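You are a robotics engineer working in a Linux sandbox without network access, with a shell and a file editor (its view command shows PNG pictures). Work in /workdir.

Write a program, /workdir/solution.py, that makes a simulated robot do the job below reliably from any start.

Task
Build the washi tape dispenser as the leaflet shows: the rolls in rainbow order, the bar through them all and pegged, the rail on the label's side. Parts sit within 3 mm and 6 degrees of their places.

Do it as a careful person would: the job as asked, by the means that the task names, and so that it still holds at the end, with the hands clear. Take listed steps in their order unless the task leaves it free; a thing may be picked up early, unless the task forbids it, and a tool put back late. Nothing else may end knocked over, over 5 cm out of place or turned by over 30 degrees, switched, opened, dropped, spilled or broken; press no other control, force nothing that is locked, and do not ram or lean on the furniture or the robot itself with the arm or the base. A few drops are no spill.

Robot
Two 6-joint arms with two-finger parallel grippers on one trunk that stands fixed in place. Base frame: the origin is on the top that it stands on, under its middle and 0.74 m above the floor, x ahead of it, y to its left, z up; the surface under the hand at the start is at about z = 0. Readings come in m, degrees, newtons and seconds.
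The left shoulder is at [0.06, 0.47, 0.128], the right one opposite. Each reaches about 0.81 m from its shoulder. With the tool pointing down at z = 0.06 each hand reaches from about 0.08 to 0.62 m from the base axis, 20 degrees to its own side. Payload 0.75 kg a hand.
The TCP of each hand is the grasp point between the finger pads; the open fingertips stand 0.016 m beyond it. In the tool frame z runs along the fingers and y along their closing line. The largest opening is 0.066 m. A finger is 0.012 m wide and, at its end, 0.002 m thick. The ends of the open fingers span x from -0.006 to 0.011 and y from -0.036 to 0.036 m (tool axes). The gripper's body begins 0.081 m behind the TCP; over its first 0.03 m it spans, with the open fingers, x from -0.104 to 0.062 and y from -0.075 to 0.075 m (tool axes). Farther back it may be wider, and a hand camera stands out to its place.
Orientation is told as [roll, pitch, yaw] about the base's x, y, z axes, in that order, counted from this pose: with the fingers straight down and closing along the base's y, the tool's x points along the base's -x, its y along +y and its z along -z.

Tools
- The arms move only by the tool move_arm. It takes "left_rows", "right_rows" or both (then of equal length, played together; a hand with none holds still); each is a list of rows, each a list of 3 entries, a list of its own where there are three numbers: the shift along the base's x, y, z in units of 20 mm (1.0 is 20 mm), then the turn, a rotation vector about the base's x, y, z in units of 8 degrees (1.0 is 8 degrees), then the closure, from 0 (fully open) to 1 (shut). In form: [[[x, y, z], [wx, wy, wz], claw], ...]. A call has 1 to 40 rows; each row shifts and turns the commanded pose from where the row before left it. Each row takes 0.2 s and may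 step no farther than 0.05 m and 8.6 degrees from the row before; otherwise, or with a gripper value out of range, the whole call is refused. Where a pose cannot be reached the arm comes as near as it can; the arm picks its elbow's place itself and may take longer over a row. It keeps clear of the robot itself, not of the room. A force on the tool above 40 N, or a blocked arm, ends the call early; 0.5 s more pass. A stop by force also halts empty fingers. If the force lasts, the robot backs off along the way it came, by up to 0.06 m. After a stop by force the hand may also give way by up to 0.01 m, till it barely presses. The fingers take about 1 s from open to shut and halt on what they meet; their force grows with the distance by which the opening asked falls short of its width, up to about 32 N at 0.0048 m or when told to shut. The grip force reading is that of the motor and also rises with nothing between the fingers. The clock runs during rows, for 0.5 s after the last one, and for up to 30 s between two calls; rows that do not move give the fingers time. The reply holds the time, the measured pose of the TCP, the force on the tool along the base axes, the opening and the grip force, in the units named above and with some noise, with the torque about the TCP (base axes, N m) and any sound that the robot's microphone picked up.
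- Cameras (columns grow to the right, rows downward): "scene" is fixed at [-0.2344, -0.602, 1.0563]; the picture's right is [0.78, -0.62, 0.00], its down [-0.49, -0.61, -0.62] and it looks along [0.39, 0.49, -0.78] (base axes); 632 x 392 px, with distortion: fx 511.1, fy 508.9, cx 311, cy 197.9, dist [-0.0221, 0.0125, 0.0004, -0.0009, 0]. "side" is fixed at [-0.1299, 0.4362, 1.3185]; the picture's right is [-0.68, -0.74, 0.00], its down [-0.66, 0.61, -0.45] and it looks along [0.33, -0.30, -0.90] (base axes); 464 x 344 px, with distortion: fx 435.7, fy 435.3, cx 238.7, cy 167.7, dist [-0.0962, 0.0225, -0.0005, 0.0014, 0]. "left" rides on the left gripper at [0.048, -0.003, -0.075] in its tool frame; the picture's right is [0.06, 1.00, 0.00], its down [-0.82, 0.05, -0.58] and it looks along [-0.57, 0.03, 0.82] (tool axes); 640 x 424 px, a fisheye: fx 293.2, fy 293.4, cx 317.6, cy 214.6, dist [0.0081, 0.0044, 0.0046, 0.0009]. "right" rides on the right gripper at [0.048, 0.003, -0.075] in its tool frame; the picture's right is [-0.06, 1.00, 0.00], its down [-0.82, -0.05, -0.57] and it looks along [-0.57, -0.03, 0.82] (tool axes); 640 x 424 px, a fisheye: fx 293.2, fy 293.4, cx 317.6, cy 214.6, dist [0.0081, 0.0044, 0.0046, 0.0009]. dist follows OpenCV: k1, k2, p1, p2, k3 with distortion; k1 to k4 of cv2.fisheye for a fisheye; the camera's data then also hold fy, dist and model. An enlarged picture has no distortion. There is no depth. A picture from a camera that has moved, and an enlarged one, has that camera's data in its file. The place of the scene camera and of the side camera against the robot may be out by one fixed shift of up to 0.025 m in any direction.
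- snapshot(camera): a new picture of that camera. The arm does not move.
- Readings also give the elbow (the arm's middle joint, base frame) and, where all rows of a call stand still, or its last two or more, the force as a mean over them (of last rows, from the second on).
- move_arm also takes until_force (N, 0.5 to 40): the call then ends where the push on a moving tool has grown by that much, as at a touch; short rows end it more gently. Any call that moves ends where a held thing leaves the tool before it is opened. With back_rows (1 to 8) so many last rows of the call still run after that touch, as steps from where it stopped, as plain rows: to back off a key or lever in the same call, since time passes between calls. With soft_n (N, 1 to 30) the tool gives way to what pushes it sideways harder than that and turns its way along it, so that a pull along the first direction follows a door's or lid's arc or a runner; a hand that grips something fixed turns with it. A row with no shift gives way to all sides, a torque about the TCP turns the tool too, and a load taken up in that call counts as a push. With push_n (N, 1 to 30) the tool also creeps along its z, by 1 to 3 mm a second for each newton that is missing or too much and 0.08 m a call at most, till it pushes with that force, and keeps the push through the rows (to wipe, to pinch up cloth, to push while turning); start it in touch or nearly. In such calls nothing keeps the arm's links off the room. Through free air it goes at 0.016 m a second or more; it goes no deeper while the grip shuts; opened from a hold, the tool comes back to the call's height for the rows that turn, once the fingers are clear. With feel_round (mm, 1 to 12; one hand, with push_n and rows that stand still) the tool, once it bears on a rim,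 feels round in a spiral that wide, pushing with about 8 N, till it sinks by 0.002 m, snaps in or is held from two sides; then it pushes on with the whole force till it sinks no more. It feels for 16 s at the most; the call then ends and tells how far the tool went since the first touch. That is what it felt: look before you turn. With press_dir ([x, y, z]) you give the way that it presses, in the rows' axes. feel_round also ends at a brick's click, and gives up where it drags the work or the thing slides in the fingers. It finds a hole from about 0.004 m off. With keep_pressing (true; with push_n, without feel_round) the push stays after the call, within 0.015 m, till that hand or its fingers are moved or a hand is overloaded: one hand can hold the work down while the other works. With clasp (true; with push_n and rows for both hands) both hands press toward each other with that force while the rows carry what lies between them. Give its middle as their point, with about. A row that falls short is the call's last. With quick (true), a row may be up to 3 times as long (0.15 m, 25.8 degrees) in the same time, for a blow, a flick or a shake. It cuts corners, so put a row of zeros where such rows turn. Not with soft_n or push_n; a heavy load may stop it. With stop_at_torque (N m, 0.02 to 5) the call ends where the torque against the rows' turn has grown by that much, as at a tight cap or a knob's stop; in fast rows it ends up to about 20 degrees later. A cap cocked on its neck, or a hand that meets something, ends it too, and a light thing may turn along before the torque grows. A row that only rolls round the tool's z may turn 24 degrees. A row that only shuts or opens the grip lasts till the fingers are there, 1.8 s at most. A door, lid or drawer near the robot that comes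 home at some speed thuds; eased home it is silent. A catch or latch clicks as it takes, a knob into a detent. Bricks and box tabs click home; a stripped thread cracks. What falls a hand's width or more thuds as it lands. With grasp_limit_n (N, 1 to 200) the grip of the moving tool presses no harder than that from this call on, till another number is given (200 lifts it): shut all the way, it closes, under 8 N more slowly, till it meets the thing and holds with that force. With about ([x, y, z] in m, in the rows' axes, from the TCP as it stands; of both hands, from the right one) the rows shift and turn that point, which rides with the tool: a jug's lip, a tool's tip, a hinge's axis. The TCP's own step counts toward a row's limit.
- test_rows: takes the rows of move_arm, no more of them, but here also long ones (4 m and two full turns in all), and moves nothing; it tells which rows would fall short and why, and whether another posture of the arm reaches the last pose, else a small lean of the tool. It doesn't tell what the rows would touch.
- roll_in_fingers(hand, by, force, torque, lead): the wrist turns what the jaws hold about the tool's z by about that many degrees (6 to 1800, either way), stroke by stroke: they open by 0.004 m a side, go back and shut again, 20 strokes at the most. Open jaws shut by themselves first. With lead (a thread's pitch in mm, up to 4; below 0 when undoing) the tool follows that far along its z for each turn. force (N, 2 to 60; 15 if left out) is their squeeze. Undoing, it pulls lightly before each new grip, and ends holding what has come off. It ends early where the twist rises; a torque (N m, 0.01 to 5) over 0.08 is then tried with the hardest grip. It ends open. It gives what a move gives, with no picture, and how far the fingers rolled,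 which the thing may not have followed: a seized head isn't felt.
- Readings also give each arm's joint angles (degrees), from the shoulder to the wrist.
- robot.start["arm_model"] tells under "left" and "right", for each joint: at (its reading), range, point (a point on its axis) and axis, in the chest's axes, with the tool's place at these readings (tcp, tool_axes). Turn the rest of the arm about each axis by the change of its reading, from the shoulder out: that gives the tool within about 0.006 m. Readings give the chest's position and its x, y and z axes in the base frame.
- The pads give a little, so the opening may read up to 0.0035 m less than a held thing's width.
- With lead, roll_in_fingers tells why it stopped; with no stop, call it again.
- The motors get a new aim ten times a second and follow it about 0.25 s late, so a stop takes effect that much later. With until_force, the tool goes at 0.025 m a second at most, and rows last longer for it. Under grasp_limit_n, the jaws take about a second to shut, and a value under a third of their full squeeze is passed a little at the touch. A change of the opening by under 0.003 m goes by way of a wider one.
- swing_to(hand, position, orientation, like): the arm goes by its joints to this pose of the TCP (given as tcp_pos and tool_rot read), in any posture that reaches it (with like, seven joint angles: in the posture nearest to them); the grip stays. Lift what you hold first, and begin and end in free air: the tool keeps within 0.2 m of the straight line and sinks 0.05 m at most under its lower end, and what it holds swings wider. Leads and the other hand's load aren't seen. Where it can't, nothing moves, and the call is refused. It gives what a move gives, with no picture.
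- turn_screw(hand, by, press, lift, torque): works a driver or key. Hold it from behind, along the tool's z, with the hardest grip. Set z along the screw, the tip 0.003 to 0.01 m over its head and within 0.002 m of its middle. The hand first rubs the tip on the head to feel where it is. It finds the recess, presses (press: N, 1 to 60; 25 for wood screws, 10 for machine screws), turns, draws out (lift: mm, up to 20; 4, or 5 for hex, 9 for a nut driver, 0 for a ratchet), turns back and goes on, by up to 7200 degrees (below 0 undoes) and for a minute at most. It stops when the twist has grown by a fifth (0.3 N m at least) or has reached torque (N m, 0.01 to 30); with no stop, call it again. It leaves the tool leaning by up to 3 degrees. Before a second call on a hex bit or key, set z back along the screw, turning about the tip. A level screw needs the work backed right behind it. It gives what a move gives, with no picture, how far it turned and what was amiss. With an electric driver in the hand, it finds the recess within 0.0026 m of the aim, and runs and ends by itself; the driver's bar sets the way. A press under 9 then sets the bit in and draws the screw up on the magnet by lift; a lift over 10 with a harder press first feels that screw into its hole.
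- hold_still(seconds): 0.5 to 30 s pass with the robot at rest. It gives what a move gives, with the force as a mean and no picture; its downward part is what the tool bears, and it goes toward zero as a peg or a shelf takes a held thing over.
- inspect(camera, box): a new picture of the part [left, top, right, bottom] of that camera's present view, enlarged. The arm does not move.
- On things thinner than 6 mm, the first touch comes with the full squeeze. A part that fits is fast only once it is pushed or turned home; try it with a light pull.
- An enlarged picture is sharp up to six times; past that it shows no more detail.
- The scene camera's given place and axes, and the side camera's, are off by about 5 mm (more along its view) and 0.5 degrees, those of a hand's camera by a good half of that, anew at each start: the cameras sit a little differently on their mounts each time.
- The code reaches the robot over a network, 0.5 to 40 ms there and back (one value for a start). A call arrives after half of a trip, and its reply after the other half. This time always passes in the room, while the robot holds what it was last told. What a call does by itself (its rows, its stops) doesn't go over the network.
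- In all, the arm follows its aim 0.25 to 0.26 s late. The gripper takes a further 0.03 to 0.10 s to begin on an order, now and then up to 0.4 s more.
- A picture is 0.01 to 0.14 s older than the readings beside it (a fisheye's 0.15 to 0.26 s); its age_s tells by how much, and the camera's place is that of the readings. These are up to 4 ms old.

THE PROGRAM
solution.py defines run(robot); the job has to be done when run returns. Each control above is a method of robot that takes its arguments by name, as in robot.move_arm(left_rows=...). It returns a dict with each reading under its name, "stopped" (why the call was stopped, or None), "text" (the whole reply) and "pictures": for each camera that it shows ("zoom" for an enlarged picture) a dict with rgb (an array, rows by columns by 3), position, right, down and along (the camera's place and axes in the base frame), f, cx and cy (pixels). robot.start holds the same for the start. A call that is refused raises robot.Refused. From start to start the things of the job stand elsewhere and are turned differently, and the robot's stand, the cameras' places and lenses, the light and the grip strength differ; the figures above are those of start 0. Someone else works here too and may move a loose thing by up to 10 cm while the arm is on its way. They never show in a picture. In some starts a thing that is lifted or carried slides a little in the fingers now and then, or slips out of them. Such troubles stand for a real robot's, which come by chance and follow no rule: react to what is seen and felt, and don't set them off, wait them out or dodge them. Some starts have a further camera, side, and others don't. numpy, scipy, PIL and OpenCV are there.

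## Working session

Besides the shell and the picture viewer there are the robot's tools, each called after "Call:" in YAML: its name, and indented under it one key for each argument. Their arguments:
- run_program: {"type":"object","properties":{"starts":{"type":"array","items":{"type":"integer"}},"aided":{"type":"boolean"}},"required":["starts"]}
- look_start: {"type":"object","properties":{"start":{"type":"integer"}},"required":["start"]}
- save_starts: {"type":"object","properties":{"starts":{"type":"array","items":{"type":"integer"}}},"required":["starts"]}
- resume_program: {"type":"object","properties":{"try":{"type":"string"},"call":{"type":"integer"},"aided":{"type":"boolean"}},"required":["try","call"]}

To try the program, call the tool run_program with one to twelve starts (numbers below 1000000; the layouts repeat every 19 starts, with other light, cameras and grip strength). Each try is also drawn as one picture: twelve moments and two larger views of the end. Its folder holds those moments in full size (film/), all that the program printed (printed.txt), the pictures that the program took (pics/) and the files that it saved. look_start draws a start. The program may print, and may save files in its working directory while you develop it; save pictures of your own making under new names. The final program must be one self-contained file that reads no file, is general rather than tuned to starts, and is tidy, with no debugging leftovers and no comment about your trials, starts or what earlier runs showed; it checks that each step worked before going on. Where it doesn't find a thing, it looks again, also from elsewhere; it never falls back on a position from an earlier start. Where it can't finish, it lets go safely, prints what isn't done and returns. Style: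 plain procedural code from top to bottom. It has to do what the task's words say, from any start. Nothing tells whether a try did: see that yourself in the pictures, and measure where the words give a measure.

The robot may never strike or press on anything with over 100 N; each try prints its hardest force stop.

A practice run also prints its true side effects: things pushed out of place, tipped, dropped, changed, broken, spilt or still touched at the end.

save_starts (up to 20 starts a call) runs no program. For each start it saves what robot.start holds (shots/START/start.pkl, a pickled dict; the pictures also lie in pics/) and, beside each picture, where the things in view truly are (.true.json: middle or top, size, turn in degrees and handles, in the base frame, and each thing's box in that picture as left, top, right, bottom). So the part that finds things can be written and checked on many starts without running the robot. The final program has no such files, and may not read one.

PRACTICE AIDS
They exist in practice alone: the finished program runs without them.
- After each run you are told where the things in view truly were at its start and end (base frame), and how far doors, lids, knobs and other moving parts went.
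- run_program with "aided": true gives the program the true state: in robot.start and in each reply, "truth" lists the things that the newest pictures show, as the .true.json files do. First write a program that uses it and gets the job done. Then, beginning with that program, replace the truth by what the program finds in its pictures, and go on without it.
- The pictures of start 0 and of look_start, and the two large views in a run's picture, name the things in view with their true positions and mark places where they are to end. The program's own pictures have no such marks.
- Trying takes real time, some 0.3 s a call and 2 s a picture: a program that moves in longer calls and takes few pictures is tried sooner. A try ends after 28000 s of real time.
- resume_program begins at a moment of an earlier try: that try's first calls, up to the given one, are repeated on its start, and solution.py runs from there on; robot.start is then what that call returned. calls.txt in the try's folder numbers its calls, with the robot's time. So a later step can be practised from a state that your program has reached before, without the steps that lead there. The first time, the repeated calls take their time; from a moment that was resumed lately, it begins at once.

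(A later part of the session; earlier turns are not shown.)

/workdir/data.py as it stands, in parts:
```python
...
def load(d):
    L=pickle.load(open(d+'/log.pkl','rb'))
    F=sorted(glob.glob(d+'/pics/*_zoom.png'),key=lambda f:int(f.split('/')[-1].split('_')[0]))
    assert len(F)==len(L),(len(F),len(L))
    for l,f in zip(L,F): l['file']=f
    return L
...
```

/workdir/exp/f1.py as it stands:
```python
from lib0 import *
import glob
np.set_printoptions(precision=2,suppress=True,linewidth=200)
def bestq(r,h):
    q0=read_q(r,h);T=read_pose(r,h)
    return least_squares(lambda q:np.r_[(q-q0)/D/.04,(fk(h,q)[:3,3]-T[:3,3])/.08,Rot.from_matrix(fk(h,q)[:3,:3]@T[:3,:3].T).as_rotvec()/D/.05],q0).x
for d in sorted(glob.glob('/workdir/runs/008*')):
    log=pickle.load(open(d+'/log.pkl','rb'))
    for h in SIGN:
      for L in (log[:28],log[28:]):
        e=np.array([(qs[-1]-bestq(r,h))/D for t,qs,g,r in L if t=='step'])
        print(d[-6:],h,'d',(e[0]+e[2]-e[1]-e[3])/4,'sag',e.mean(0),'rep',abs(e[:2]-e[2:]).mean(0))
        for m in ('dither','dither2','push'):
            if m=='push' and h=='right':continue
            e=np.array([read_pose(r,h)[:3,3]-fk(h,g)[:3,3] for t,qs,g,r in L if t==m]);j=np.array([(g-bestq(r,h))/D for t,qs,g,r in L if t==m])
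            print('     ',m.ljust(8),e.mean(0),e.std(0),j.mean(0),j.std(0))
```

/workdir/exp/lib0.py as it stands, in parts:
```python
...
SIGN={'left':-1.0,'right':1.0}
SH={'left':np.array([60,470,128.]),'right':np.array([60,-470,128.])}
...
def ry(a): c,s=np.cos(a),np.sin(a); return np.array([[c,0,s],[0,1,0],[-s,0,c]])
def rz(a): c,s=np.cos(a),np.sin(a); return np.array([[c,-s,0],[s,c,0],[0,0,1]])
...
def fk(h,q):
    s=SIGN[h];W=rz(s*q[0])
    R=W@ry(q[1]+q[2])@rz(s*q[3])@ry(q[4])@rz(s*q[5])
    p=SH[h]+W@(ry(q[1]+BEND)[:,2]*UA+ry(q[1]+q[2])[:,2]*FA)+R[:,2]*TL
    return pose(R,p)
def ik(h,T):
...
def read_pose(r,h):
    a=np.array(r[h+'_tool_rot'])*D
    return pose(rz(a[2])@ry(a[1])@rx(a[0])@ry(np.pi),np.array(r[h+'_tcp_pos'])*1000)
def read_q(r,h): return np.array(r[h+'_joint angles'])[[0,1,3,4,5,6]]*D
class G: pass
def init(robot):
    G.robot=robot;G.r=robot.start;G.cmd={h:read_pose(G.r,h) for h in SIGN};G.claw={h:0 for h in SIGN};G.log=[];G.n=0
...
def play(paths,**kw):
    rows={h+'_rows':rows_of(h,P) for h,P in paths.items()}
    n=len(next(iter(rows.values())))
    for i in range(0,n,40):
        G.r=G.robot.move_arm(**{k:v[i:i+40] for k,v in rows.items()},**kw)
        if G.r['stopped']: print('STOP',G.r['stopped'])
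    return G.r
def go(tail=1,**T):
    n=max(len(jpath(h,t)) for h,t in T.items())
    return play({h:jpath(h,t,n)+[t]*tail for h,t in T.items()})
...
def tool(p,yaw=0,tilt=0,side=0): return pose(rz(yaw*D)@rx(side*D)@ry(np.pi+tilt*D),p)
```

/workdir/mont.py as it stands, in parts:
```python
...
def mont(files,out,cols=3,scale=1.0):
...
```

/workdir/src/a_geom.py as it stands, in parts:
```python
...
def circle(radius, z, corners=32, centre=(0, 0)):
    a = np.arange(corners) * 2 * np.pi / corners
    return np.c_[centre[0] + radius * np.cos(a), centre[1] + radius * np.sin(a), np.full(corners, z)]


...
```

View /workdir/v/a.png

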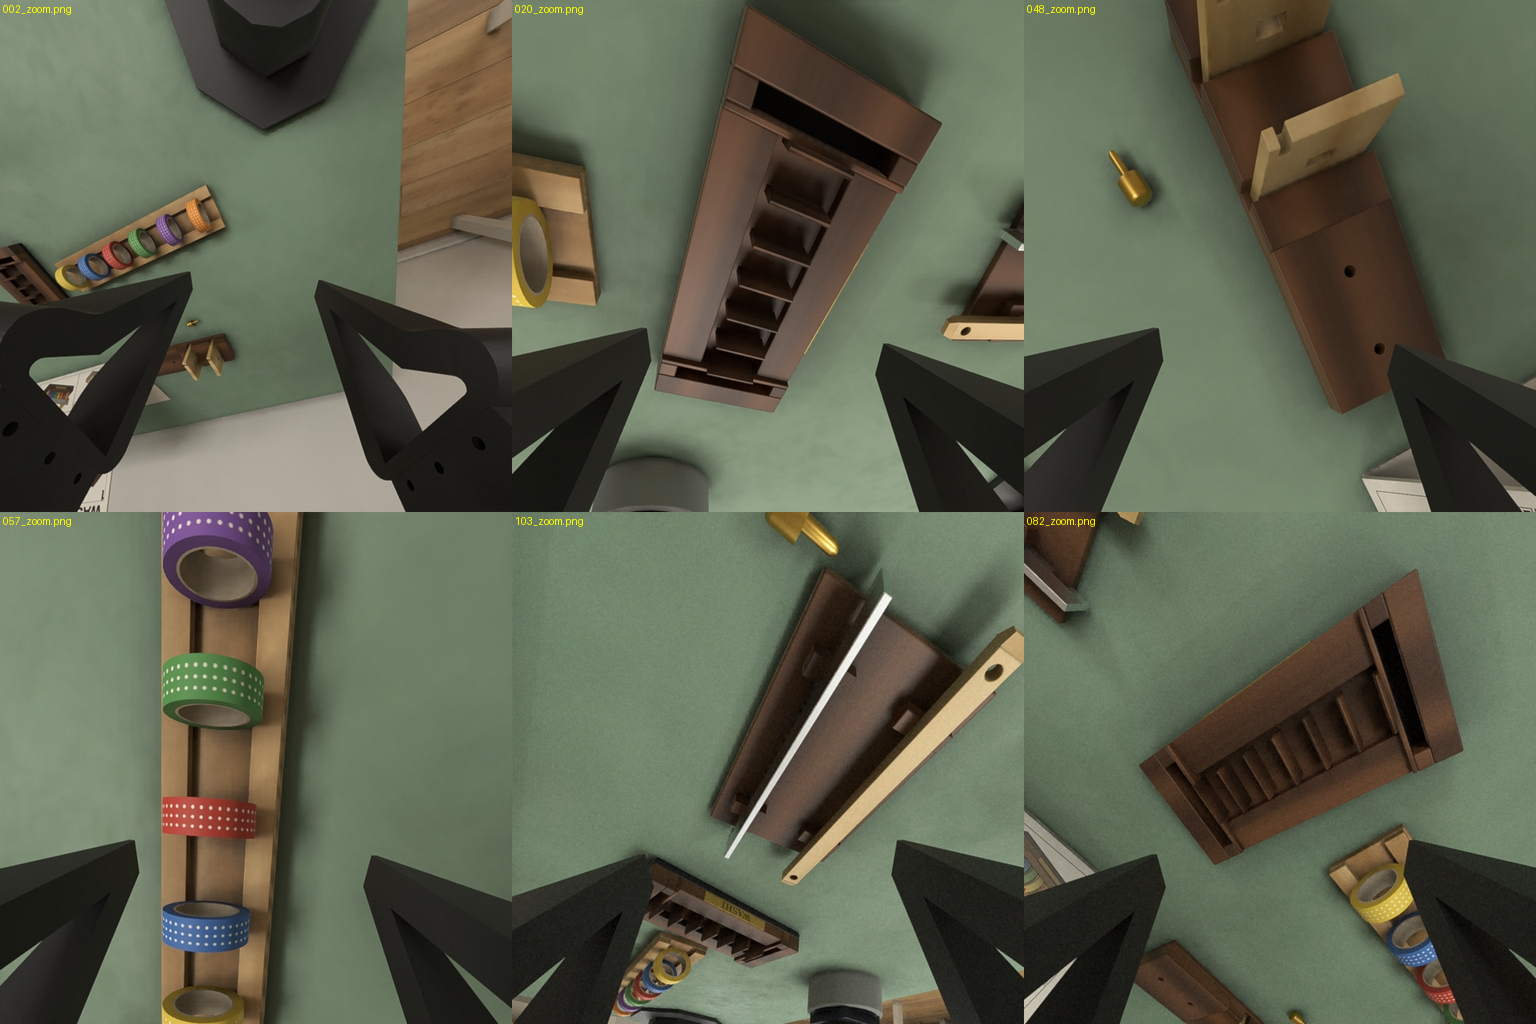

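```bash
cd /workdir/exp; python3 f1.py | head -24
cat > e4.py <<'EOF'
def run(robot):
    init(robot);log=[];rng=np.random.default_rng(1)
    def rec(tag): log.append((tag,{h:G.cmd[h].copy() for h in SIGN},{k:v for k,v in G.r.items() if k not in('pictures','truth')}))
    rec('start')
    for i in range(3):
        play({h:[G.cmd[h]]*5 for h in SIGN});rec('still')
    home=dict(G.cmd)
    d=np.array([.15,.8,.6,.25,.35,.1])*D
    def dither(tag):
        q={h:ik(h,G.cmd[h]) for h in SIGN}
        play({h:[fk(h,q[h]+d*a*[1,1,-1,1,1,1]) for a in (2.4,-2.1,1.8,-1.55,1.3,-1.1,.9,-.7,0)] for h in SIGN});rec(tag)
    dither('home')
    for k in range(8):
        T={}
        for h in SIGN:
            while True:
                T[h]=tool([rng.uniform(180,340),-SIGN[h]*rng.uniform(130,330),rng.uniform(130,250)],SIGN[h]*rng.uniform(-40,160),rng.uniform(-30,30),rng.uniform(-30,30))
                if ik(h,T[h]) is not None and abs((T[h][:3,3]-T[h][:3,2]*200)[1])>130 and (T[h][:3,3]-T[h][:3,2]*200)[0]<350: break
        go(tail=2,**T);rec('go');dither('dith')
        play({h:[G.cmd[h]]*20 for h in SIGN});rec('wait')
        if k%4==3: go(tail=2,**home);dither('home')
    pickle.dump(log,open('log.pkl','wb'))
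EOF
cat lib0.py e4.py > ../solution.py
```

```text
start6 left d [ 0.05  0.52 -0.45  0.25  0.25 -0.03] sag [ 0.48  0.22 -0.01 -1.06 -0.86  0.74] rep [0.06 0.21 0.15 0.07 0.24 0.15]
      dither   [-1.58  0.99  1.78] [0.45 0.93 0.97] [ 0.59  0.07  0.28 -1.09 -0.95  1.13] [0.05 0.2  0.21 0.09 0.11 0.07]
      dither2  [-1.41  0.38  1.46] [0.11 0.22 0.22] [ 0.56 -0.04  0.34 -1.13 -0.87  0.97] [0.04 0.04 0.06 0.01 0.08 0.03]
      push     [-1.18  0.15  0.84] [0.69 0.78 0.75] [ 0.54 -0.19  0.37 -1.11 -0.82  0.94] [0.1  0.07 0.21 0.01 0.12 0.1 ]
start6 left d [ 0.01  0.8  -0.58  0.18  0.29  0.18] sag [ 0.59 -0.65  0.43 -1.03 -0.88  0.76] rep [0.18 0.15 0.36 0.24 0.25 0.26]
      dither   [-1.32 -0.13 -2.92] [0.79 0.61 1.88] [ 0.3  -0.59  0.33 -1.   -0.64  0.38] [0.06 0.26 0.17 0.05 0.1  0.07]
      dither2  [-2.17 -0.24 -4.43] [0.54 0.56 1.29] [ 0.21 -0.73  0.26 -1.   -0.68  0.34] [0.07 0.19 0.12 0.03 0.1  0.09]
      push     [-2.22 -0.89 -2.46] [0.72 0.66 1.97] [ 0.17 -0.47  0.25 -1.06 -0.53  0.31] [0.07 0.27 0.23 0.06 0.14 0.09]
start6 right d [-0.06  0.55 -0.49  0.25  0.23 -0.04] sag [ 0.71  0.12  0.34 -1.2  -1.17  1.28] rep [0.1  0.21 0.2  0.18 0.16 0.31]
      dither   [-1.57 -1.4   2.58] [0.46 0.85 0.78] [ 0.65  0.17  0.34 -1.11 -1.13  1.03] [0.11 0.17 0.16 0.02 0.07 0.12]
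      dither2  [-1.68 -0.49  2.66] [0.44 0.61 0.55] [ 0.58  0.04  0.49 -1.2  -1.19  0.92] [0.05 0.11 0.12 0.03 0.12 0.07]
start6 right d [-0.01  0.87 -0.64  0.2   0.31  0.03] sag [ 0.48 -0.61  0.53 -1.06 -0.99  0.65] rep [0.21 0.29 0.5  0.01 0.1  0.37]
      dither   [-1.73 -0.5  -1.93] [1.09 0.56 1.81] [ 0.33 -0.45  0.31 -1.04 -0.81  0.55] [0.09 0.23 0.21 0.05 0.07 0.13]
      dither2  [-2.14  0.43 -3.28] [0.51 0.65 1.68] [ 0.24 -0.66  0.38 -1.1  -0.79  0.39] [0.05 0.22 0.16 0.05 0.16 0.07]
start9 left d [ 0.02  0.63 -0.67  0.2   0.33 -0.03] sag [ 0.93  0.39  0.93 -1.38 -2.42  1.58] rep [0.14 0.16 0.18 0.01 0.24 0.15]
      dither   [-1.85  1.53  4.86] [0.89 0.91 0.96] [ 0.79  0.25  0.71 -1.36 -1.79  1.15] [0.08 0.29 0.23 0.04 0.08 0.09]
      dither2  [-1.38  0.47  4.24] [0.83 0.59 0.47] [ 0.72  0.02  0.83 -1.37 -1.66  1.14] [0.1  0.12 0.17 0.06 0.12 0.13]
      push     [-2.5   0.68  3.7 ] [1.1  0.74 1.31] [ 0.56  0.07  0.67 -1.31 -1.68  1.19] [0.11 0.15 0.29 0.02 0.18 0.06]
start9 left d [-0.01  0.84 -0.58  0.12  0.23  0.02] sag [ 0.43 -0.75  1.1  -1.22 -1.62  0.76] rep [0.06 0.07 0.16 0.13 0.26 0.33]
      dither   [-1.92  0.24  0.87] [0.78 1.27 1.48] [ 0.37 -0.44  0.84 -1.23 -1.48  0.52] [0.08 0.24 0.28 0.01 0.15 0.12]
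      dither2  [-2.07 -0.23 -0.93] [0.47 0.75 1.42] [ 0.32 -0.62  0.76 -1.23 -1.31  0.49] [0.06 0.22 0.18 0.07 0.13 0.07]
      push     [-2.45 -0.62 -0.31] [0.89 0.55 1.54] [ 0.24 -0.51  0.71 -1.2  -1.23  0.41] [0.05 0.31 0.23 0.08 0.11 0.06]
start9 right d [ 0.1   0.51 -0.51  0.16  0.34  0.02] sag [ 0.59  0.05 -0.19 -0.81 -0.68  0.8 ] rep [0.11 0.02 0.09 0.17 0.18 0.05]
      dither   [-2.36 -2.24 -0.93] [0.95 0.91 0.96] [ 0.42 -0.01 -0.19 -0.72 -0.62  0.66] [0.05 0.24 0.24 0.02 0.13 0.08]
```

Call:
run_program:
  starts: [6]
  aided: true

```text
start 6: the program ran to its end; ended at 106 s after 32 calls; force stops 0; side effects: none; picture: runs/009_start6/film.png
truly, at the start (base frame, m): dispenser base middle [0.434, -0.052, 0.015], turned -93.0 degrees; dotted tape roll middle [0.234, 0.216, 0.029], turned 176.0 degrees; dotted tape roll middle [0.243, 0.366, 0.029], turned 176.0 degrees; dotted tape roll middle [0.227, 0.116, 0.029], turned 176.0 degrees; dotted tape roll middle [0.237, 0.266, 0.029], turned 176.0 degrees; dotted tape roll middle [0.23, 0.166, 0.029], turned 176.0 degrees; dotted tape roll middle [0.24, 0.316, 0.029], turned 176.0 degrees; end cheek middle [0.399, 0.25, 0.035], turned -83.0 degrees; lock peg middle [0.255, -0.133, 0.006], turned 40.0 degrees; end cheek middle [0.405, 0.195, 0.035], turned -83.0 degrees; lock peg middle [0.161, 0.193, 0.006], turned -39.0 degrees; spindle bar middle [0.226, -0.318, 0.018], turned -114.0 degrees; notched rail middle [0.273, -0.339, 0.016], turned -114.0 degrees; parts holder middle [0.408, 0.175, 0.011], turned -83.0 degrees; roll holder middle [0.234, 0.241, 0.007], turned -94.0 degrees; bar rest middle [0.249, -0.329, 0.007], turned -114.0 degrees
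truly, at the end (base frame, m): dispenser base middle [0.434, -0.052, 0.015], turned -93.0 degrees; dotted tape roll middle [0.234, 0.216, 0.029], turned 176.0 degrees; dotted tape roll middle [0.243, 0.366, 0.029], turned 176.0 degrees; dotted tape roll middle [0.227, 0.116, 0.029], turned 176.0 degrees; dotted tape roll middle [0.237, 0.266, 0.029], turned 176.0 degrees; dotted tape roll middle [0.23, 0.166, 0.029], turned 176.0 degrees; dotted tape roll middle [0.24, 0.316, 0.029], turned 176.0 degrees; end cheek middle [0.399, 0.25, 0.035], turned -83.0 degrees; lock peg middle [0.255, -0.133, 0.006], turned 40.0 degrees; end cheek middle [0.405, 0.195, 0.035], turned -83.0 degrees; lock peg middle [0.161, 0.193, 0.006], turned -39.0 degrees; spindle bar middle [0.226, -0.318, 0.018], turned -114.0 degrees; notched rail middle [0.273, -0.339, 0.016], turned -114.0 degrees; parts holder middle [0.408, 0.175, 0.011], turned -83.0 degrees; roll holder middle [0.234, 0.241, 0.007], turned -94.0 degrees; bar rest middle [0.249, -0.329, 0.007], turned -114.0 degrees
```

```bash
cd /workdir/exp; cat > f2.py <<'EOF'
from lib0 import *
np.set_printoptions(precision=1,suppress=True,linewidth=200,sign=' ',floatmode='fixed')
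log=pickle.load(open('/workdir/runs/009_start6/log.pkl','rb'))
for h in SIGN:
  for t,c,r in log:
    T=read_pose(r,h);C=c[h]
    print(h[0],t.ljust(5),T[:3,3]-C[:3,3],Rot.from_matrix(T[:3,:3]@C[:3,:3].T).as_rotvec()/D,Rot.from_matrix(C[:3,:3].T@T[:3,:3]).as_rotvec()/D,(read_q(r,h)-ik(h,C))/D)
  break
print(log[5][2]['text'])
EOF
python3 f2.py
```

```text
l start [ 0.0  0.0  0.0] [ 0.0  0.0  0.0] [ 0.0  0.0  0.0] [-0.0  0.0 -0.1  0.1 -0.0  0.0]
l still [ 0.0  0.0  0.1] [ 0.0  0.0  0.0] [ 0.0  0.0  0.0] [-0.0  0.0 -0.1  0.1 -0.0  0.0]
l still [ 0.0  0.0  0.1] [ 0.0  0.0  0.0] [ 0.0  0.0  0.0] [-0.0  0.0 -0.1  0.1 -0.0  0.0]
l still [ 0.1 -0.1  0.2] [ 0.0  0.0  0.0] [ 0.0  0.0  0.0] [-0.0  0.0 -0.1  0.1 -0.0  0.0]
l home  [-0.2 -0.2 -3.0] [ 0.4  0.2  0.1] [-0.4  0.2 -0.1] [ 0.1  0.3  0.1 -0.0 -0.0  0.1]
l go    [-0.5 -0.8  2.5] [ 1.3  2.0  0.1] [ 2.1 -1.1 -0.4] [ 0.3  1.6 -1.8 -0.1  2.5  0.7]
l dith  [-1.4  1.1  2.3] [ 1.0  1.8 -0.3] [ 1.8 -1.1 -0.0] [-0.0  1.0 -1.2  0.0  2.3 -0.0]
l wait  [-1.5  1.2  2.4] [ 1.0  1.8 -0.3] [ 1.8 -1.1 -0.0] [-0.0  1.0 -1.2  0.0  2.2 -0.0]
l go    [-2.3  1.4  1.9] [-0.2  0.7 -0.6] [ 0.7  0.3  0.7] [-0.3 -0.7  0.1  0.8  0.1 -1.4]
l dith  [-1.5  0.0  0.8] [-0.1  0.7 -0.6] [ 0.5  0.3  0.7] [-0.1 -0.3 -0.1  0.7  0.1 -1.1]
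l wait  [-1.3 -0.1  1.2] [-0.2  0.6 -0.5] [ 0.6  0.2  0.5] [-0.1 -0.3 -0.2  0.7  0.1 -1.1]
l go    [ 0.2  1.8  1.6] [-0.2  0.9  0.1] [ 0.9  0.3 -0.1] [-0.6  0.1 -0.5  0.9  0.6 -0.7]
l dith  [ 0.7 -0.8 -0.4] [-0.0  1.1 -0.3] [ 1.0  0.4  0.4] [-0.5  0.6 -0.7  1.0  0.5 -1.0]
l wait  [ 0.6 -0.7 -0.3] [-0.0  1.1 -0.3] [ 1.0  0.4  0.4] [-0.5  0.5 -0.7  1.0  0.5 -1.0]
l go    [ 1.9 -1.6  1.8] [ 1.3  1.5 -0.3] [ 1.8 -0.7 -0.4] [ 0.1  1.8 -1.8 -0.0  1.9  0.4]
l dith  [ 0.4  0.0  2.6] [ 1.2  1.7 -0.4] [ 1.8 -0.9 -0.3] [-0.0  1.4 -1.6  0.1  2.2  0.2]
l wait  [ 0.5 -0.1  3.0] [ 1.2  1.6 -0.5] [ 1.9 -0.8 -0.2] [-0.0  1.4 -1.7  0.1  2.2  0.2]
l home  [ 0.6  0.2 -3.0] [ 0.4  0.3 -0.0] [-0.4  0.3  0.0] [-0.1  0.5 -0.1 -0.0  0.2 -0.1]
l go    [ 1.5 -1.9 -4.0] [ 0.6  0.5  0.1] [-0.7  0.4 -0.0] [-0.0  1.1 -0.6  0.1  0.4  0.0]
l dith  [ 0.6 -0.0 -0.9] [ 0.3 -0.1  0.2] [-0.3 -0.2 -0.1] [ 0.1  0.3 -0.2 -0.2  0.2  0.2]
l wait  [ 0.6 -0.0 -0.7] [ 0.3 -0.1  0.2] [-0.3 -0.2 -0.1] [ 0.1  0.3 -0.2 -0.2  0.1  0.2]
l go    [-0.5  1.0  1.7] [-0.5  0.4  0.4] [ 0.7 -0.1 -0.2] [-0.3 -0.3  0.3  0.6 -0.0 -0.1]
l dith  [ 1.0  0.6 -1.4] [-0.1  0.9  0.4] [ 0.8  0.6 -0.3] [-0.5  0.6 -0.3  0.7  0.4 -0.4]
l wait  [ 0.9  0.6 -1.1] [-0.1  0.9  0.3] [ 0.7  0.5 -0.2] [-0.5  0.5 -0.3  0.7  0.4 -0.3]
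l go    [ 1.6  0.6 -0.1] [ 0.2  0.6 -0.4] [ 0.2  0.5  0.4] [-0.7  0.2 -0.3  0.7  0.2 -1.3]
l dith  [ 0.9  1.6 -0.3] [-0.1  0.1 -0.4] [ 0.3  0.1  0.4] [-0.5 -0.3  0.3  0.4 -0.3 -0.9]
l wait  [ 0.9  1.4  0.2] [-0.2  0.2 -0.3] [ 0.3  0.1  0.3] [-0.5 -0.3  0.3  0.4 -0.3 -0.9]
l go    [-0.4  1.2  3.2] [ 0.2  1.4  0.1] [ 1.3 -0.4  0.0] [-0.5  0.6 -1.0  0.4  1.7 -0.5]
l dith  [ 1.6  1.0  2.0] [ 0.5  1.8  0.2] [ 1.8 -0.3 -0.1] [-0.7  1.2 -1.4  0.5  1.9 -0.5]
l wait  [ 1.5  1.0  2.2] [ 0.5  1.8  0.2] [ 1.8 -0.3 -0.1] [-0.6  1.2 -1.4  0.5  1.9 -0.5]
l home  [ 1.1 -0.8 -3.1] [ 0.3  0.3  0.2] [-0.3  0.3 -0.2] [-0.1  0.7 -0.4  0.1  0.2  0.0]
clock: 11.7
left_tcp_pos: [0.2614, 0.3193, 0.1498]
left_tool_rot: [-6.9, -12.3, -148.3]
left_contact_force: [5.4, -4.6, 0.3]
left_mean force: [6.1, -4.07, 1.19]
left_torque: [0.17, 0.08, -0.02]
left_gripper_width: 0.0659
left_finger_force: 0.1
left_joint angles: [30.8, -10.3, 0.0, 117.8, 7.6, 84.4, -119.8]
left_elbow: [0.0638, 0.4671, 0.434]
right_tcp_pos: [0.2308, -0.2876, 0.1722]
right_tool_rot: [-5.1, -21.9, 52.8]
right_contact_force: [3.6, 5.4, 3.4]
right_mean force: [3.3, 4.54, 3.4]
right_torque: [-0.1, 0.16, -0.03]
right_gripper_width: 0.0659
right_finger_force: 0.1
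right_joint angles: [50.2, -34.5, 0.0, 134.5, -4.9, 58.0, 0.1]
right_elbow: [-0.0171, -0.563, 0.4088]
left joints allow a turn about the tool's z of: [50.0, -290.0]
right joints allow a turn about the tool's z of: [170.0, -170.0]
chest position: [-0.0001, -0.0, 0.1279]
chest axes: [[1.0, 0.0, 0.0], [0.0, 1.0, 0.0], [0.0, 0.0, 1.0]]
```

```bash
cd /workdir/exp; cat > e5.py <<'EOF'
def run(robot):
    init(robot);log=[]
    for h in SIGN: G.cmd[h][:3,:3]=ry(np.pi)
    def rec(tag): log.append((tag,{h:G.cmd[h].copy() for h in SIGN},{k:v for k,v in G.r.items() if k not in('pictures','truth')}))
    T=dict(left=tool([300,40,150],-60),right=tool([280,-260,130],60,15,10))
    go(**T);rec('go')
    q={h:ik(h,T[h]) for h in SIGN};d=np.array([.04,.12,.1,.06,.07,.05])*D
    for a in list(range(1,16))+list(range(14,-16,-1))+list(range(-14,12)):
        play({h:[fk(h,q[h]+d*a*[1,1,-1,1,1,1])] for h in SIGN});rec(a)
    pickle.dump(log,open('log.pkl','wb'))
EOF
cat lib0.py e5.py > ../solution.py
cat > ../plot.py <<'EOF'
import numpy as np,cv2
COL=[(220,0,0),(0,150,0),(0,0,230),(200,120,0),(160,0,160),(0,150,150)]
def panel(series,title='',w=400,h=300):
    im=np.full((h,w,3),255,np.uint8);A=np.vstack([np.c_[x,y] for x,y in series]);lo,hi=A.min(0),A.max(0)+1e-9
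    for (x,y),c in zip(series,COL*9):
        P=np.c_[35+(np.array(x)-lo[0])/(hi[0]-lo[0])*(w-45),h-20-(np.array(y)-lo[1])/(hi[1]-lo[1])*(h-40)].astype(np.int32)
        cv2.polylines(im,[P],False,c,1,cv2.LINE_AA)
        for p in P: cv2.circle(im,tuple(p.tolist()),2,c,-1)
    for t,p in ((title,(120,12)),('%.2f'%hi[1],(0,22)),('%.2f'%lo[1],(0,h-22)),('%.2f'%lo[0],(30,h-4)),('%.2f'%hi[0],(w-45,h-4))): cv2.putText(im,t,p,0,.4,(0,0,0),1,cv2.LINE_AA)
    return im
EOF
```

```text
(no output)
```

Call:
run_program:
  starts: [6]
  aided: true

```text
start 6: the program ran to its end; ended at 55 s after 72 calls; force stops 0; side effects: none; picture: runs/010_start6/film.png
truly, at the start (base frame, m): dispenser base middle [0.434, -0.052, 0.015], turned -93.0 degrees; dotted tape roll middle [0.234, 0.216, 0.029], turned 176.0 degrees; dotted tape roll middle [0.243, 0.366, 0.029], turned 176.0 degrees; dotted tape roll middle [0.227, 0.116, 0.029], turned 176.0 degrees; dotted tape roll middle [0.237, 0.266, 0.029], turned 176.0 degrees; dotted tape roll middle [0.23, 0.166, 0.029], turned 176.0 degrees; dotted tape roll middle [0.24, 0.316, 0.029], turned 176.0 degrees; end cheek middle [0.399, 0.25, 0.035], turned -83.0 degrees; lock peg middle [0.255, -0.133, 0.006], turned 40.0 degrees; end cheek middle [0.405, 0.195, 0.035], turned -83.0 degrees; lock peg middle [0.161, 0.193, 0.006], turned -39.0 degrees; spindle bar middle [0.226, -0.318, 0.018], turned -114.0 degrees; notched rail middle [0.273, -0.339, 0.016], turned -114.0 degrees; parts holder middle [0.408, 0.175, 0.011], turned -83.0 degrees; roll holder middle [0.234, 0.241, 0.007], turned -94.0 degrees; bar rest middle [0.249, -0.329, 0.007], turned -114.0 degrees
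truly, at the end (base frame, m): dispenser base middle [0.434, -0.052, 0.015], turned -93.0 degrees; dotted tape roll middle [0.234, 0.216, 0.029], turned 176.0 degrees; dotted tape roll middle [0.243, 0.366, 0.029], turned 176.0 degrees; dotted tape roll middle [0.227, 0.116, 0.029], turned 176.0 degrees; dotted tape roll middle [0.237, 0.266, 0.029], turned 176.0 degrees; dotted tape roll middle [0.23, 0.166, 0.029], turned 176.0 degrees; dotted tape roll middle [0.24, 0.316, 0.029], turned 176.0 degrees; end cheek middle [0.399, 0.25, 0.035], turned -83.0 degrees; lock peg middle [0.255, -0.133, 0.006], turned 40.0 degrees; end cheek middle [0.405, 0.195, 0.035], turned -83.0 degrees; lock peg middle [0.161, 0.193, 0.006], turned -39.0 degrees; spindle bar middle [0.226, -0.318, 0.018], turned -114.0 degrees; notched rail middle [0.273, -0.339, 0.016], turned -114.0 degrees; bar rest middle [0.249, -0.329, 0.007], turned -114.0 degrees; parts holder middle [0.408, 0.175, 0.011], turned -83.0 degrees; roll holder middle [0.234, 0.241, 0.007], turned -94.0 degrees
```

```bash
cd /workdir/exp; cat > f3.py <<'EOF'
from lib0 import *
import sys;sys.path.insert(0,'/workdir')
from plot import *;from mont import mont
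def bestq(r,h):
    q0=read_q(r,h);T=read_pose(r,h)
    return least_squares(lambda q:np.r_[(q-q0)/D/.04,(fk(h,q)[:3,3]-T[:3,3])/.08,Rot.from_matrix(fk(h,q)[:3,:3]@T[:3,:3].T).as_rotvec()/D/.05],q0).x
log=pickle.load(open('/workdir/runs/010_start6/log.pkl','rb'));P=[]
for h in SIGN:
    C=np.array([ik(h,c[h]) for t,c,r in log])/D;Q=np.array([bestq(r,h) for t,c,r in log])/D
    for j in range(6): P.append(panel([(C[:,j]-C[0,j],Q[:,j]-C[0,j])],h+str(j)))
mont(P,'/workdir/v/a.png',3)
EOF
python3 f3.py
```

```text
(no output)
```

View /workdir/v/a.png

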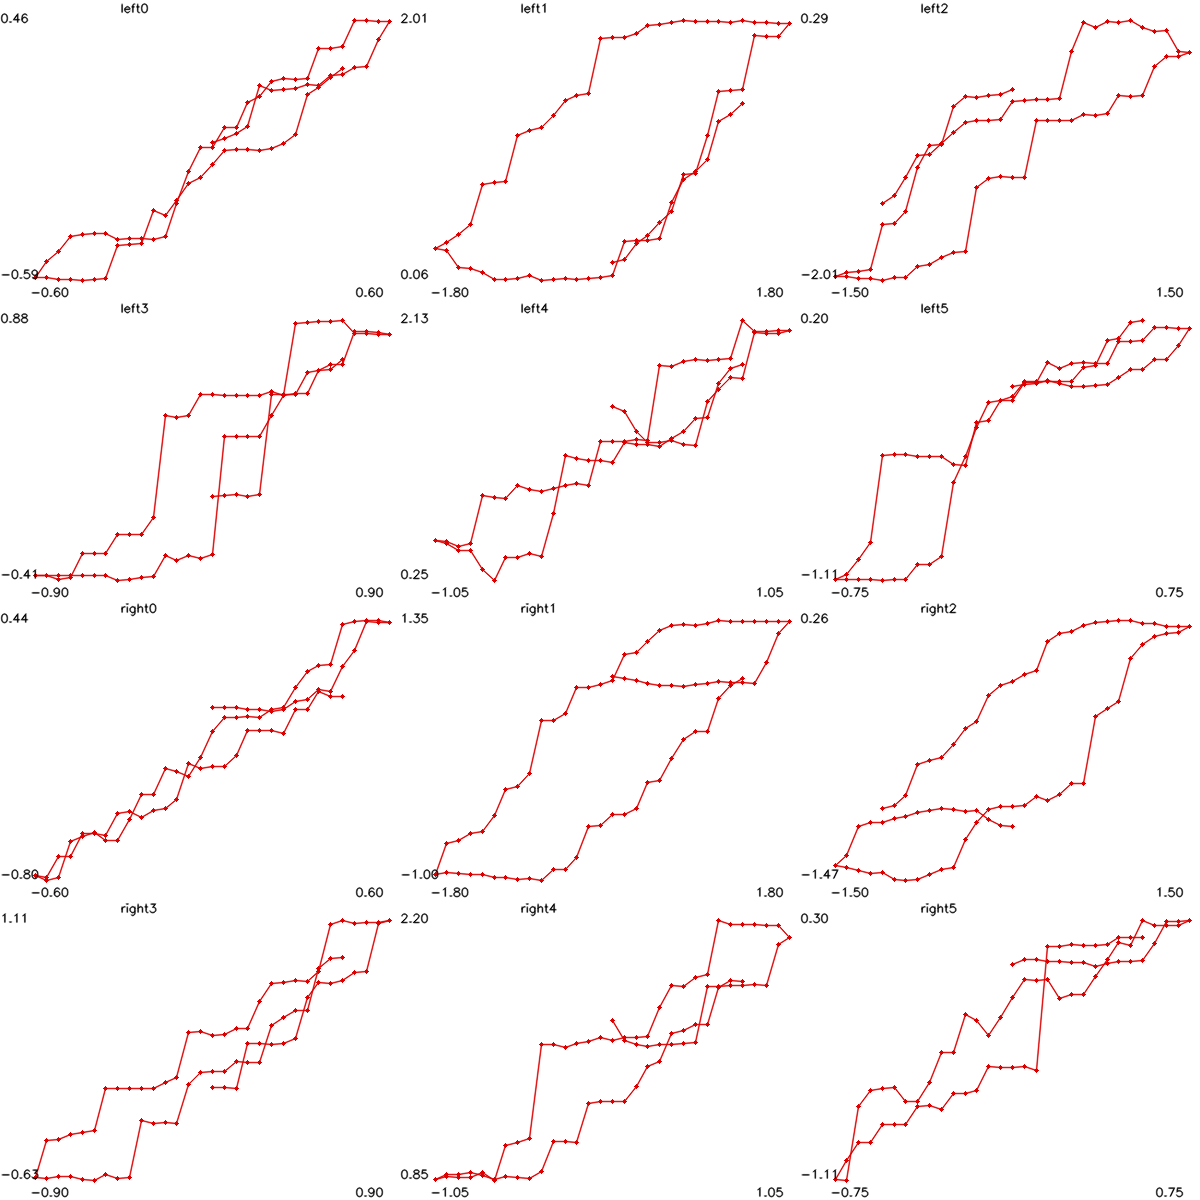

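```bash
cd /workdir/exp; cat >> f3.py <<'EOF'
def jac(h,q):
    T=fk(h,q);J=np.zeros((6,6))
    for j in range(6):
        U=fk(h,q+np.eye(6)[j]*1e-5);J[:3,j]=(U[:3,3]-T[:3,3])/1e-2;J[3:,j]=Rot.from_matrix(U[:3,:3]@T[:3,:3].T).as_rotvec()/1e-5
    return J
P=[]
for h in SIGN:
    C=np.array([ik(h,c[h]) for t,c,r in log])/D;Q=np.array([bestq(r,h) for t,c,r in log])/D
    tau=np.array([jac(h,q*D).T@np.r_[r[h+'_contact_force'],r[h+'_torque']] for q,(t,c,r) in zip(Q,log)]);n=np.arange(len(Q))
    for j in range(6):
        e=C[:,j]-Q[:,j];k=np.polyfit(e*D,-tau[:,j],1)[0]
        P.append(panel([(n,e),(n,-tau[:,j]/[43,265,227,78,37,10.4][j]/D),(n,Q[:,j]-C[0,j])],h+str(j)+' k=%.0f'%k))
mont(P,'/workdir/v/a.png',3)
EOF
python3 f3.py
```

```text
(no output)
```

View /workdir/v/a.png

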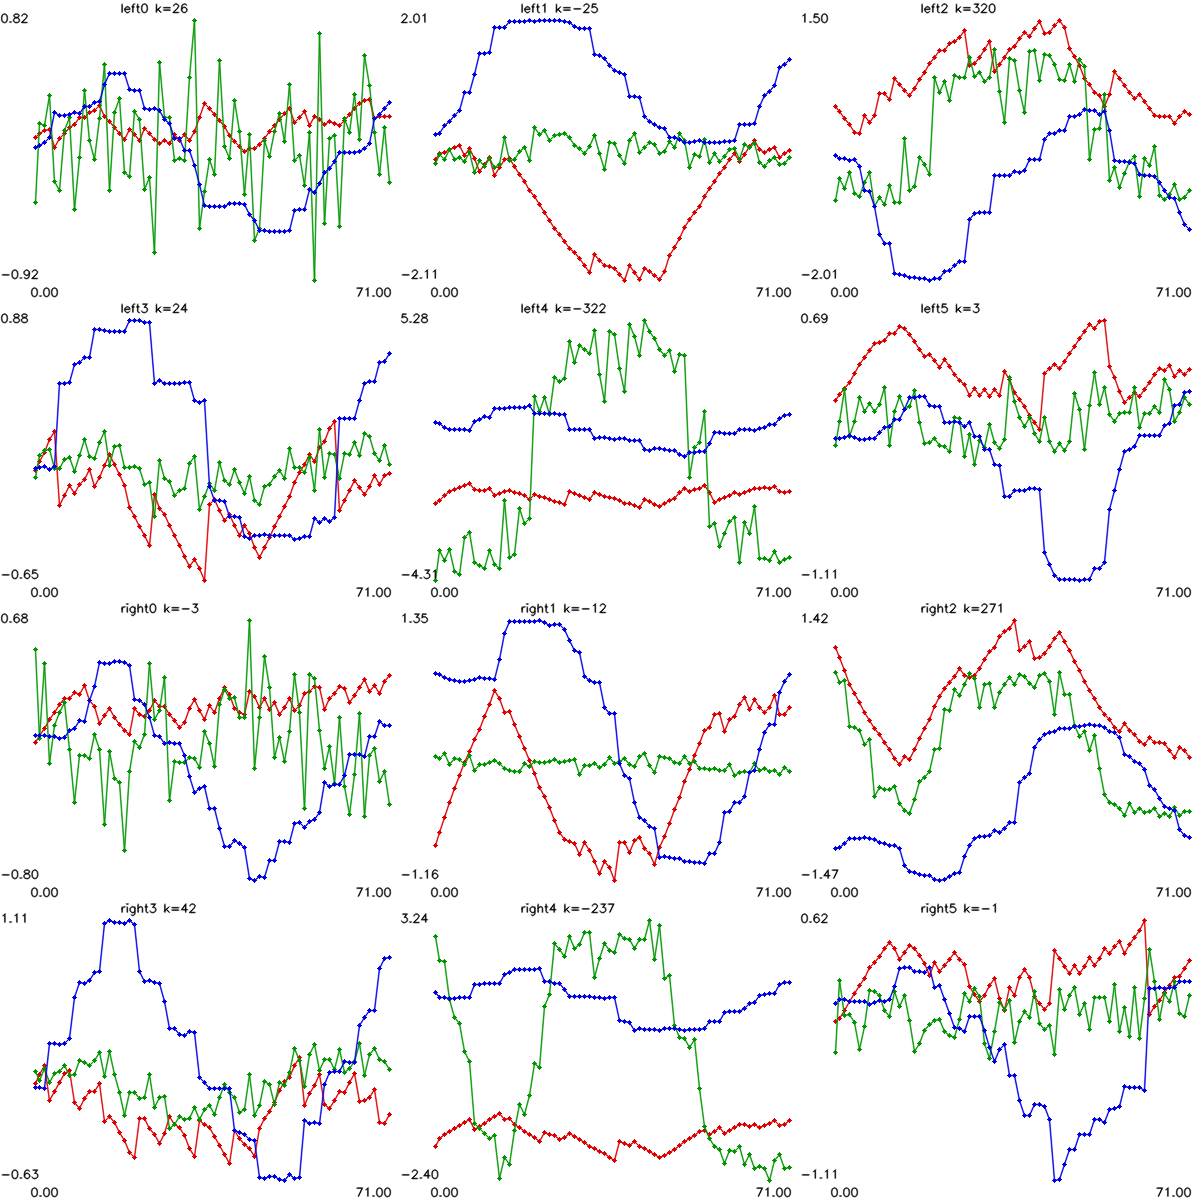

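```bash
cd /workdir/exp; cat >> f3.py <<'EOF'
P=[]
for h in SIGN:
    C=np.array([c[h] for t,c,r in log]);Q=np.array([read_pose(r,h) for t,c,r in log]);W=rz(SIGN[h]*ik(h,C[0])[0]);n=np.arange(len(Q))
    f=lambda A:np.c_[(A[:,:3,3]-C[0,:3,3])@W,Rot.from_matrix(A[:,:3,:3]@C[0,:3,:3].T).as_rotvec()@W/D]
    for j in range(6): P.append(panel([(n,f(C)[:,j]),(n,f(Q)[:,j])],h+' '+'rad tan z rrad rtan rz'.split()[j],h=240))
mont(P,'/workdir/v/a.png',3)
EOF
python3 f3.py
```

```text
(no output)
```

View /workdir/v/a.png

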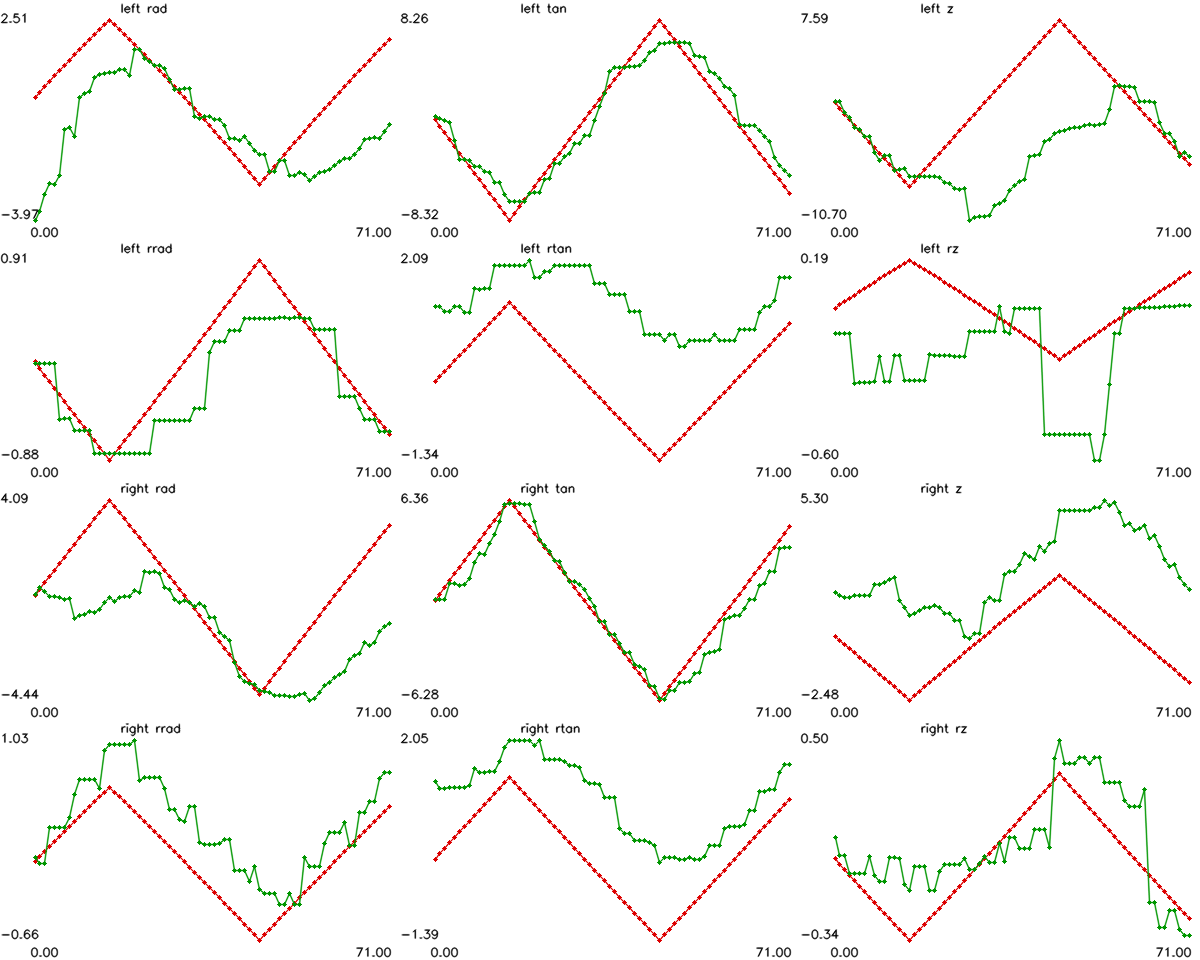

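```bash
cd /workdir/exp; cat > e6.py <<'EOF'
def run(robot):
    init(robot)
    h='right';G.claw[h]=0.3
    go(left=tool([250,400,260],-20),right=tool([322,-270,120],90))
    go(right=tool([322,-270,33],90))
    for k in range(1,10):
        T=G.cmd[h].copy();P=[]
        for i in range(5): T=T.copy();T[1,3]+=3;P.append(T)
        r=play({h:P})
        print(np.round(read_pose(r,h)[:3,3]-T[:3,3],1),r[h+'_tcp_pos'][1],r[h+'_contact_force'])
    go(right=tool([322,-150,33],90));go(right=tool([322,-170,150],90))
EOF
cat lib0.py e6.py > ../solution.py
```

```text
(no output)
```

Call:
run_program:
  starts: [18]
  aided: true

```text
start 18: the program ran to its end; ended at 20 s after 13 calls; force stops 0; side effects: none; picture: runs/011_start18/film.png
truly, at the start (base frame, m): dispenser base middle [0.322, -0.129, 0.015], turned -90.0 degrees; dotted tape roll middle [0.257, 0.12, 0.029], turned 177.0 degrees; dotted tape roll middle [0.265, 0.269, 0.029], turned 177.0 degrees; dotted tape roll middle [0.251, 0.02, 0.029], turned 177.0 degrees; dotted tape roll middle [0.26, 0.169, 0.029], turned 177.0 degrees; dotted tape roll middle [0.254, 0.07, 0.029], turned 177.0 degrees; dotted tape roll middle [0.262, 0.219, 0.029], turned 177.0 degrees; end cheek middle [0.382, 0.213, 0.035], turned -95.0 degrees; lock peg middle [0.378, 0.0, 0.006], turned 21.0 degrees; end cheek middle [0.378, 0.159, 0.035], turned -95.0 degrees; lock peg middle [0.139, 0.088, 0.006], turned 16.0 degrees; spindle bar middle [0.118, -0.247, 0.018], turned -98.0 degrees; notched rail middle [0.17, -0.254, 0.016], turned -98.0 degrees; parts holder middle [0.376, 0.139, 0.011], turned -95.0 degrees; roll holder middle [0.257, 0.145, 0.007], turned -93.0 degrees; bar rest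 middle [0.144, -0.251, 0.007], turned -98.0 degrees
truly, at the end (base frame, m): dispenser base middle [0.331, -0.063, 0.015], turned -90.0 degrees; dotted tape roll middle [0.257, 0.12, 0.029], turned 177.0 degrees; dotted tape roll middle [0.265, 0.269, 0.029], turned 177.0 degrees; dotted tape roll middle [0.251, 0.02, 0.029], turned 177.0 degrees; dotted tape roll middle [0.26, 0.169, 0.029], turned 177.0 degrees; dotted tape roll middle [0.254, 0.07, 0.029], turned 177.0 degrees; dotted tape roll middle [0.262, 0.219, 0.029], turned 177.0 degrees; end cheek middle [0.382, 0.213, 0.035], turned -95.0 degrees; lock peg middle [0.378, 0.0, 0.006], turned 21.0 degrees; end cheek middle [0.378, 0.159, 0.035], turned -95.0 degrees; lock peg middle [0.139, 0.088, 0.006], turned 16.0 degrees; spindle bar middle [0.118, -0.247, 0.018], turned -98.0 degrees; notched rail middle [0.17, -0.254, 0.016], turned -98.0 degrees; bar rest middle [0.144, -0.251, 0.007], turned -98.0 degrees; leaflet middle [0.622, -0.037, 0.133], turned -102.0 degrees; parts holder middle [0.376, 0.139, 0.011], turned -95.0 degrees
[-4.  -5.6  2.5] -0.2606 [-6.0, -5.3, -0.1]
[-2.5 -5.3  1.6] -0.2453 [-6.5, -5.0, 0.0]
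[-2.4 -5.5  2.8] -0.2305 [-6.3, -5.6, -0.3]
[-2.  -7.7  3.3] -0.2177 [-8.4, -10.4, 4.3]
[  2.2 -15.3   3.7] -0.2103 [-8.7, -15.8, 9.7]
[  4.8 -17.8   4.2] -0.1978 [-8.7, -17.5, 12.2]
[  6.4 -18.2   4.1] -0.1832 [-8.0, -18.8, 11.9]
[  7.6 -18.3   4.2] -0.1683 [-6.9, -17.9, 11.0]
[  8.7 -17.7   4.2] -0.1527 [-7.5, -18.0, 8.3]
```

```bash
cd /workdir
cd exp; cat > e7.py <<'EOF'
def jac(h,q,tip):
    T=fk(h,q);J=np.zeros((6,6))
    for j in range(6):
        U=fk(h,q+np.eye(6)[j]*1e-5);J[:3,j]=((U-T)@tip)[:3]/1e-5;J[3:,j]=Rot.from_matrix(U[:3,:3]@T[:3,:3].T).as_rotvec()/1e-5
    return J
def run(robot):
    init(robot);log=[];rng=np.random.default_rng(0);tip=np.array([0,0,40,1.])
    for h in SIGN: G.cmd[h][:3,:3]=ry(np.pi)
    d=np.array([.03,.55,.45,.15,.2,.05])*D
    sag={h:np.array([0,-.4,.4,0,-1,0])*D for h in SIGN}
    for k in range(16):
        if k%2==0:
            T={}
            for h in SIGN:
                while True:
                    T[h]=tool([rng.uniform(160,380),-SIGN[h]*rng.uniform(-30,250) if (h=='left')==(k%4==0) else -SIGN[h]*330,rng.uniform(110,130)],SIGN[h]*rng.uniform(-40,160),rng.uniform(-20,20),rng.uniform(-10,10))
                    if ik(h,T[h]) is not None and (T[h][:3,3]-T[h][:3,2]*200)[0]<380 and np.linalg.norm(T[h][:2,3]-SH[h][:2])>250 and (h=='left' or np.linalg.norm(T[h][:2,3]-T['left'][:2,3])>290): break
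            go(tail=1,**T)
        for h in SIGN: T[h]=T[h].copy();T[h][:3,3]+=rng.uniform(-3,3,3)
        for it in range(7):
            P={};S={};C={}
            for h in SIGN:
                A=read_pose(G.r,h);q=ik(h,A);J=jac(h,q,tip)
                e=np.r_[((T[h]-A)@tip)[:3],Rot.from_matrix(T[h][:3,:3]@A[:3,:3].T).as_rotvec()]
                W=1/np.array([.3,.3,2,.7*D,.7*D,.5*D])
                best=None
                for m in range(64):
                    use=np.array([m>>j&1 for j in range(6)],bool);x=np.zeros(6)
                    if m: x[use]=np.linalg.lstsq((J*W[:,None])[:,use],e*W,rcond=None)[0]
                    c=np.sum(((e-J@x)*W)**2)+use@[.3,1.5,2.5,1,.6,.5]
                    if best is None or c<best[0]: best=(c,x)
                x=best[1];S[h]=np.sign(x);C[h]=q+x+sag[h]+S[h]*d
                back=q+sag[h]+np.array([0,-.25,0,0,0,0])*D
                P[h]=[fk(h,back),fk(h,C[h])]
                log.append((k,it,h,e,x,q,sag[h].copy(),np.linalg.norm(A[:2,3]-SH[h][:2])))
            play(P)
            for h in SIGN: sag[h]=C[h]-S[h]*d-ik(h,read_pose(G.r,h))
    pickle.dump(log,open('log.pkl','wb'))
EOF
cat lib0.py e7.py > ../solution.py
cat > f4.py <<'EOF'
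from lib0 import *
import sys
np.set_printoptions(precision=1,suppress=True,linewidth=200,sign=' ',floatmode='fixed')
log=pickle.load(open(sys.argv[1]+'/log.pkl','rb'))
for h in SIGN:
  for k in range(16):
    L=[l for l in log if l[0]==k and l[2]==h];W=rz(SIGN[h]*L[0][5][0]);E=np.array([l[3][:3]@W for l in L])
    print(h[0],int(L[0][7]),'rad',E[:,0],'tan',E[:,1],'z',E[:,2])
EOF
```

```text
(no output)
```

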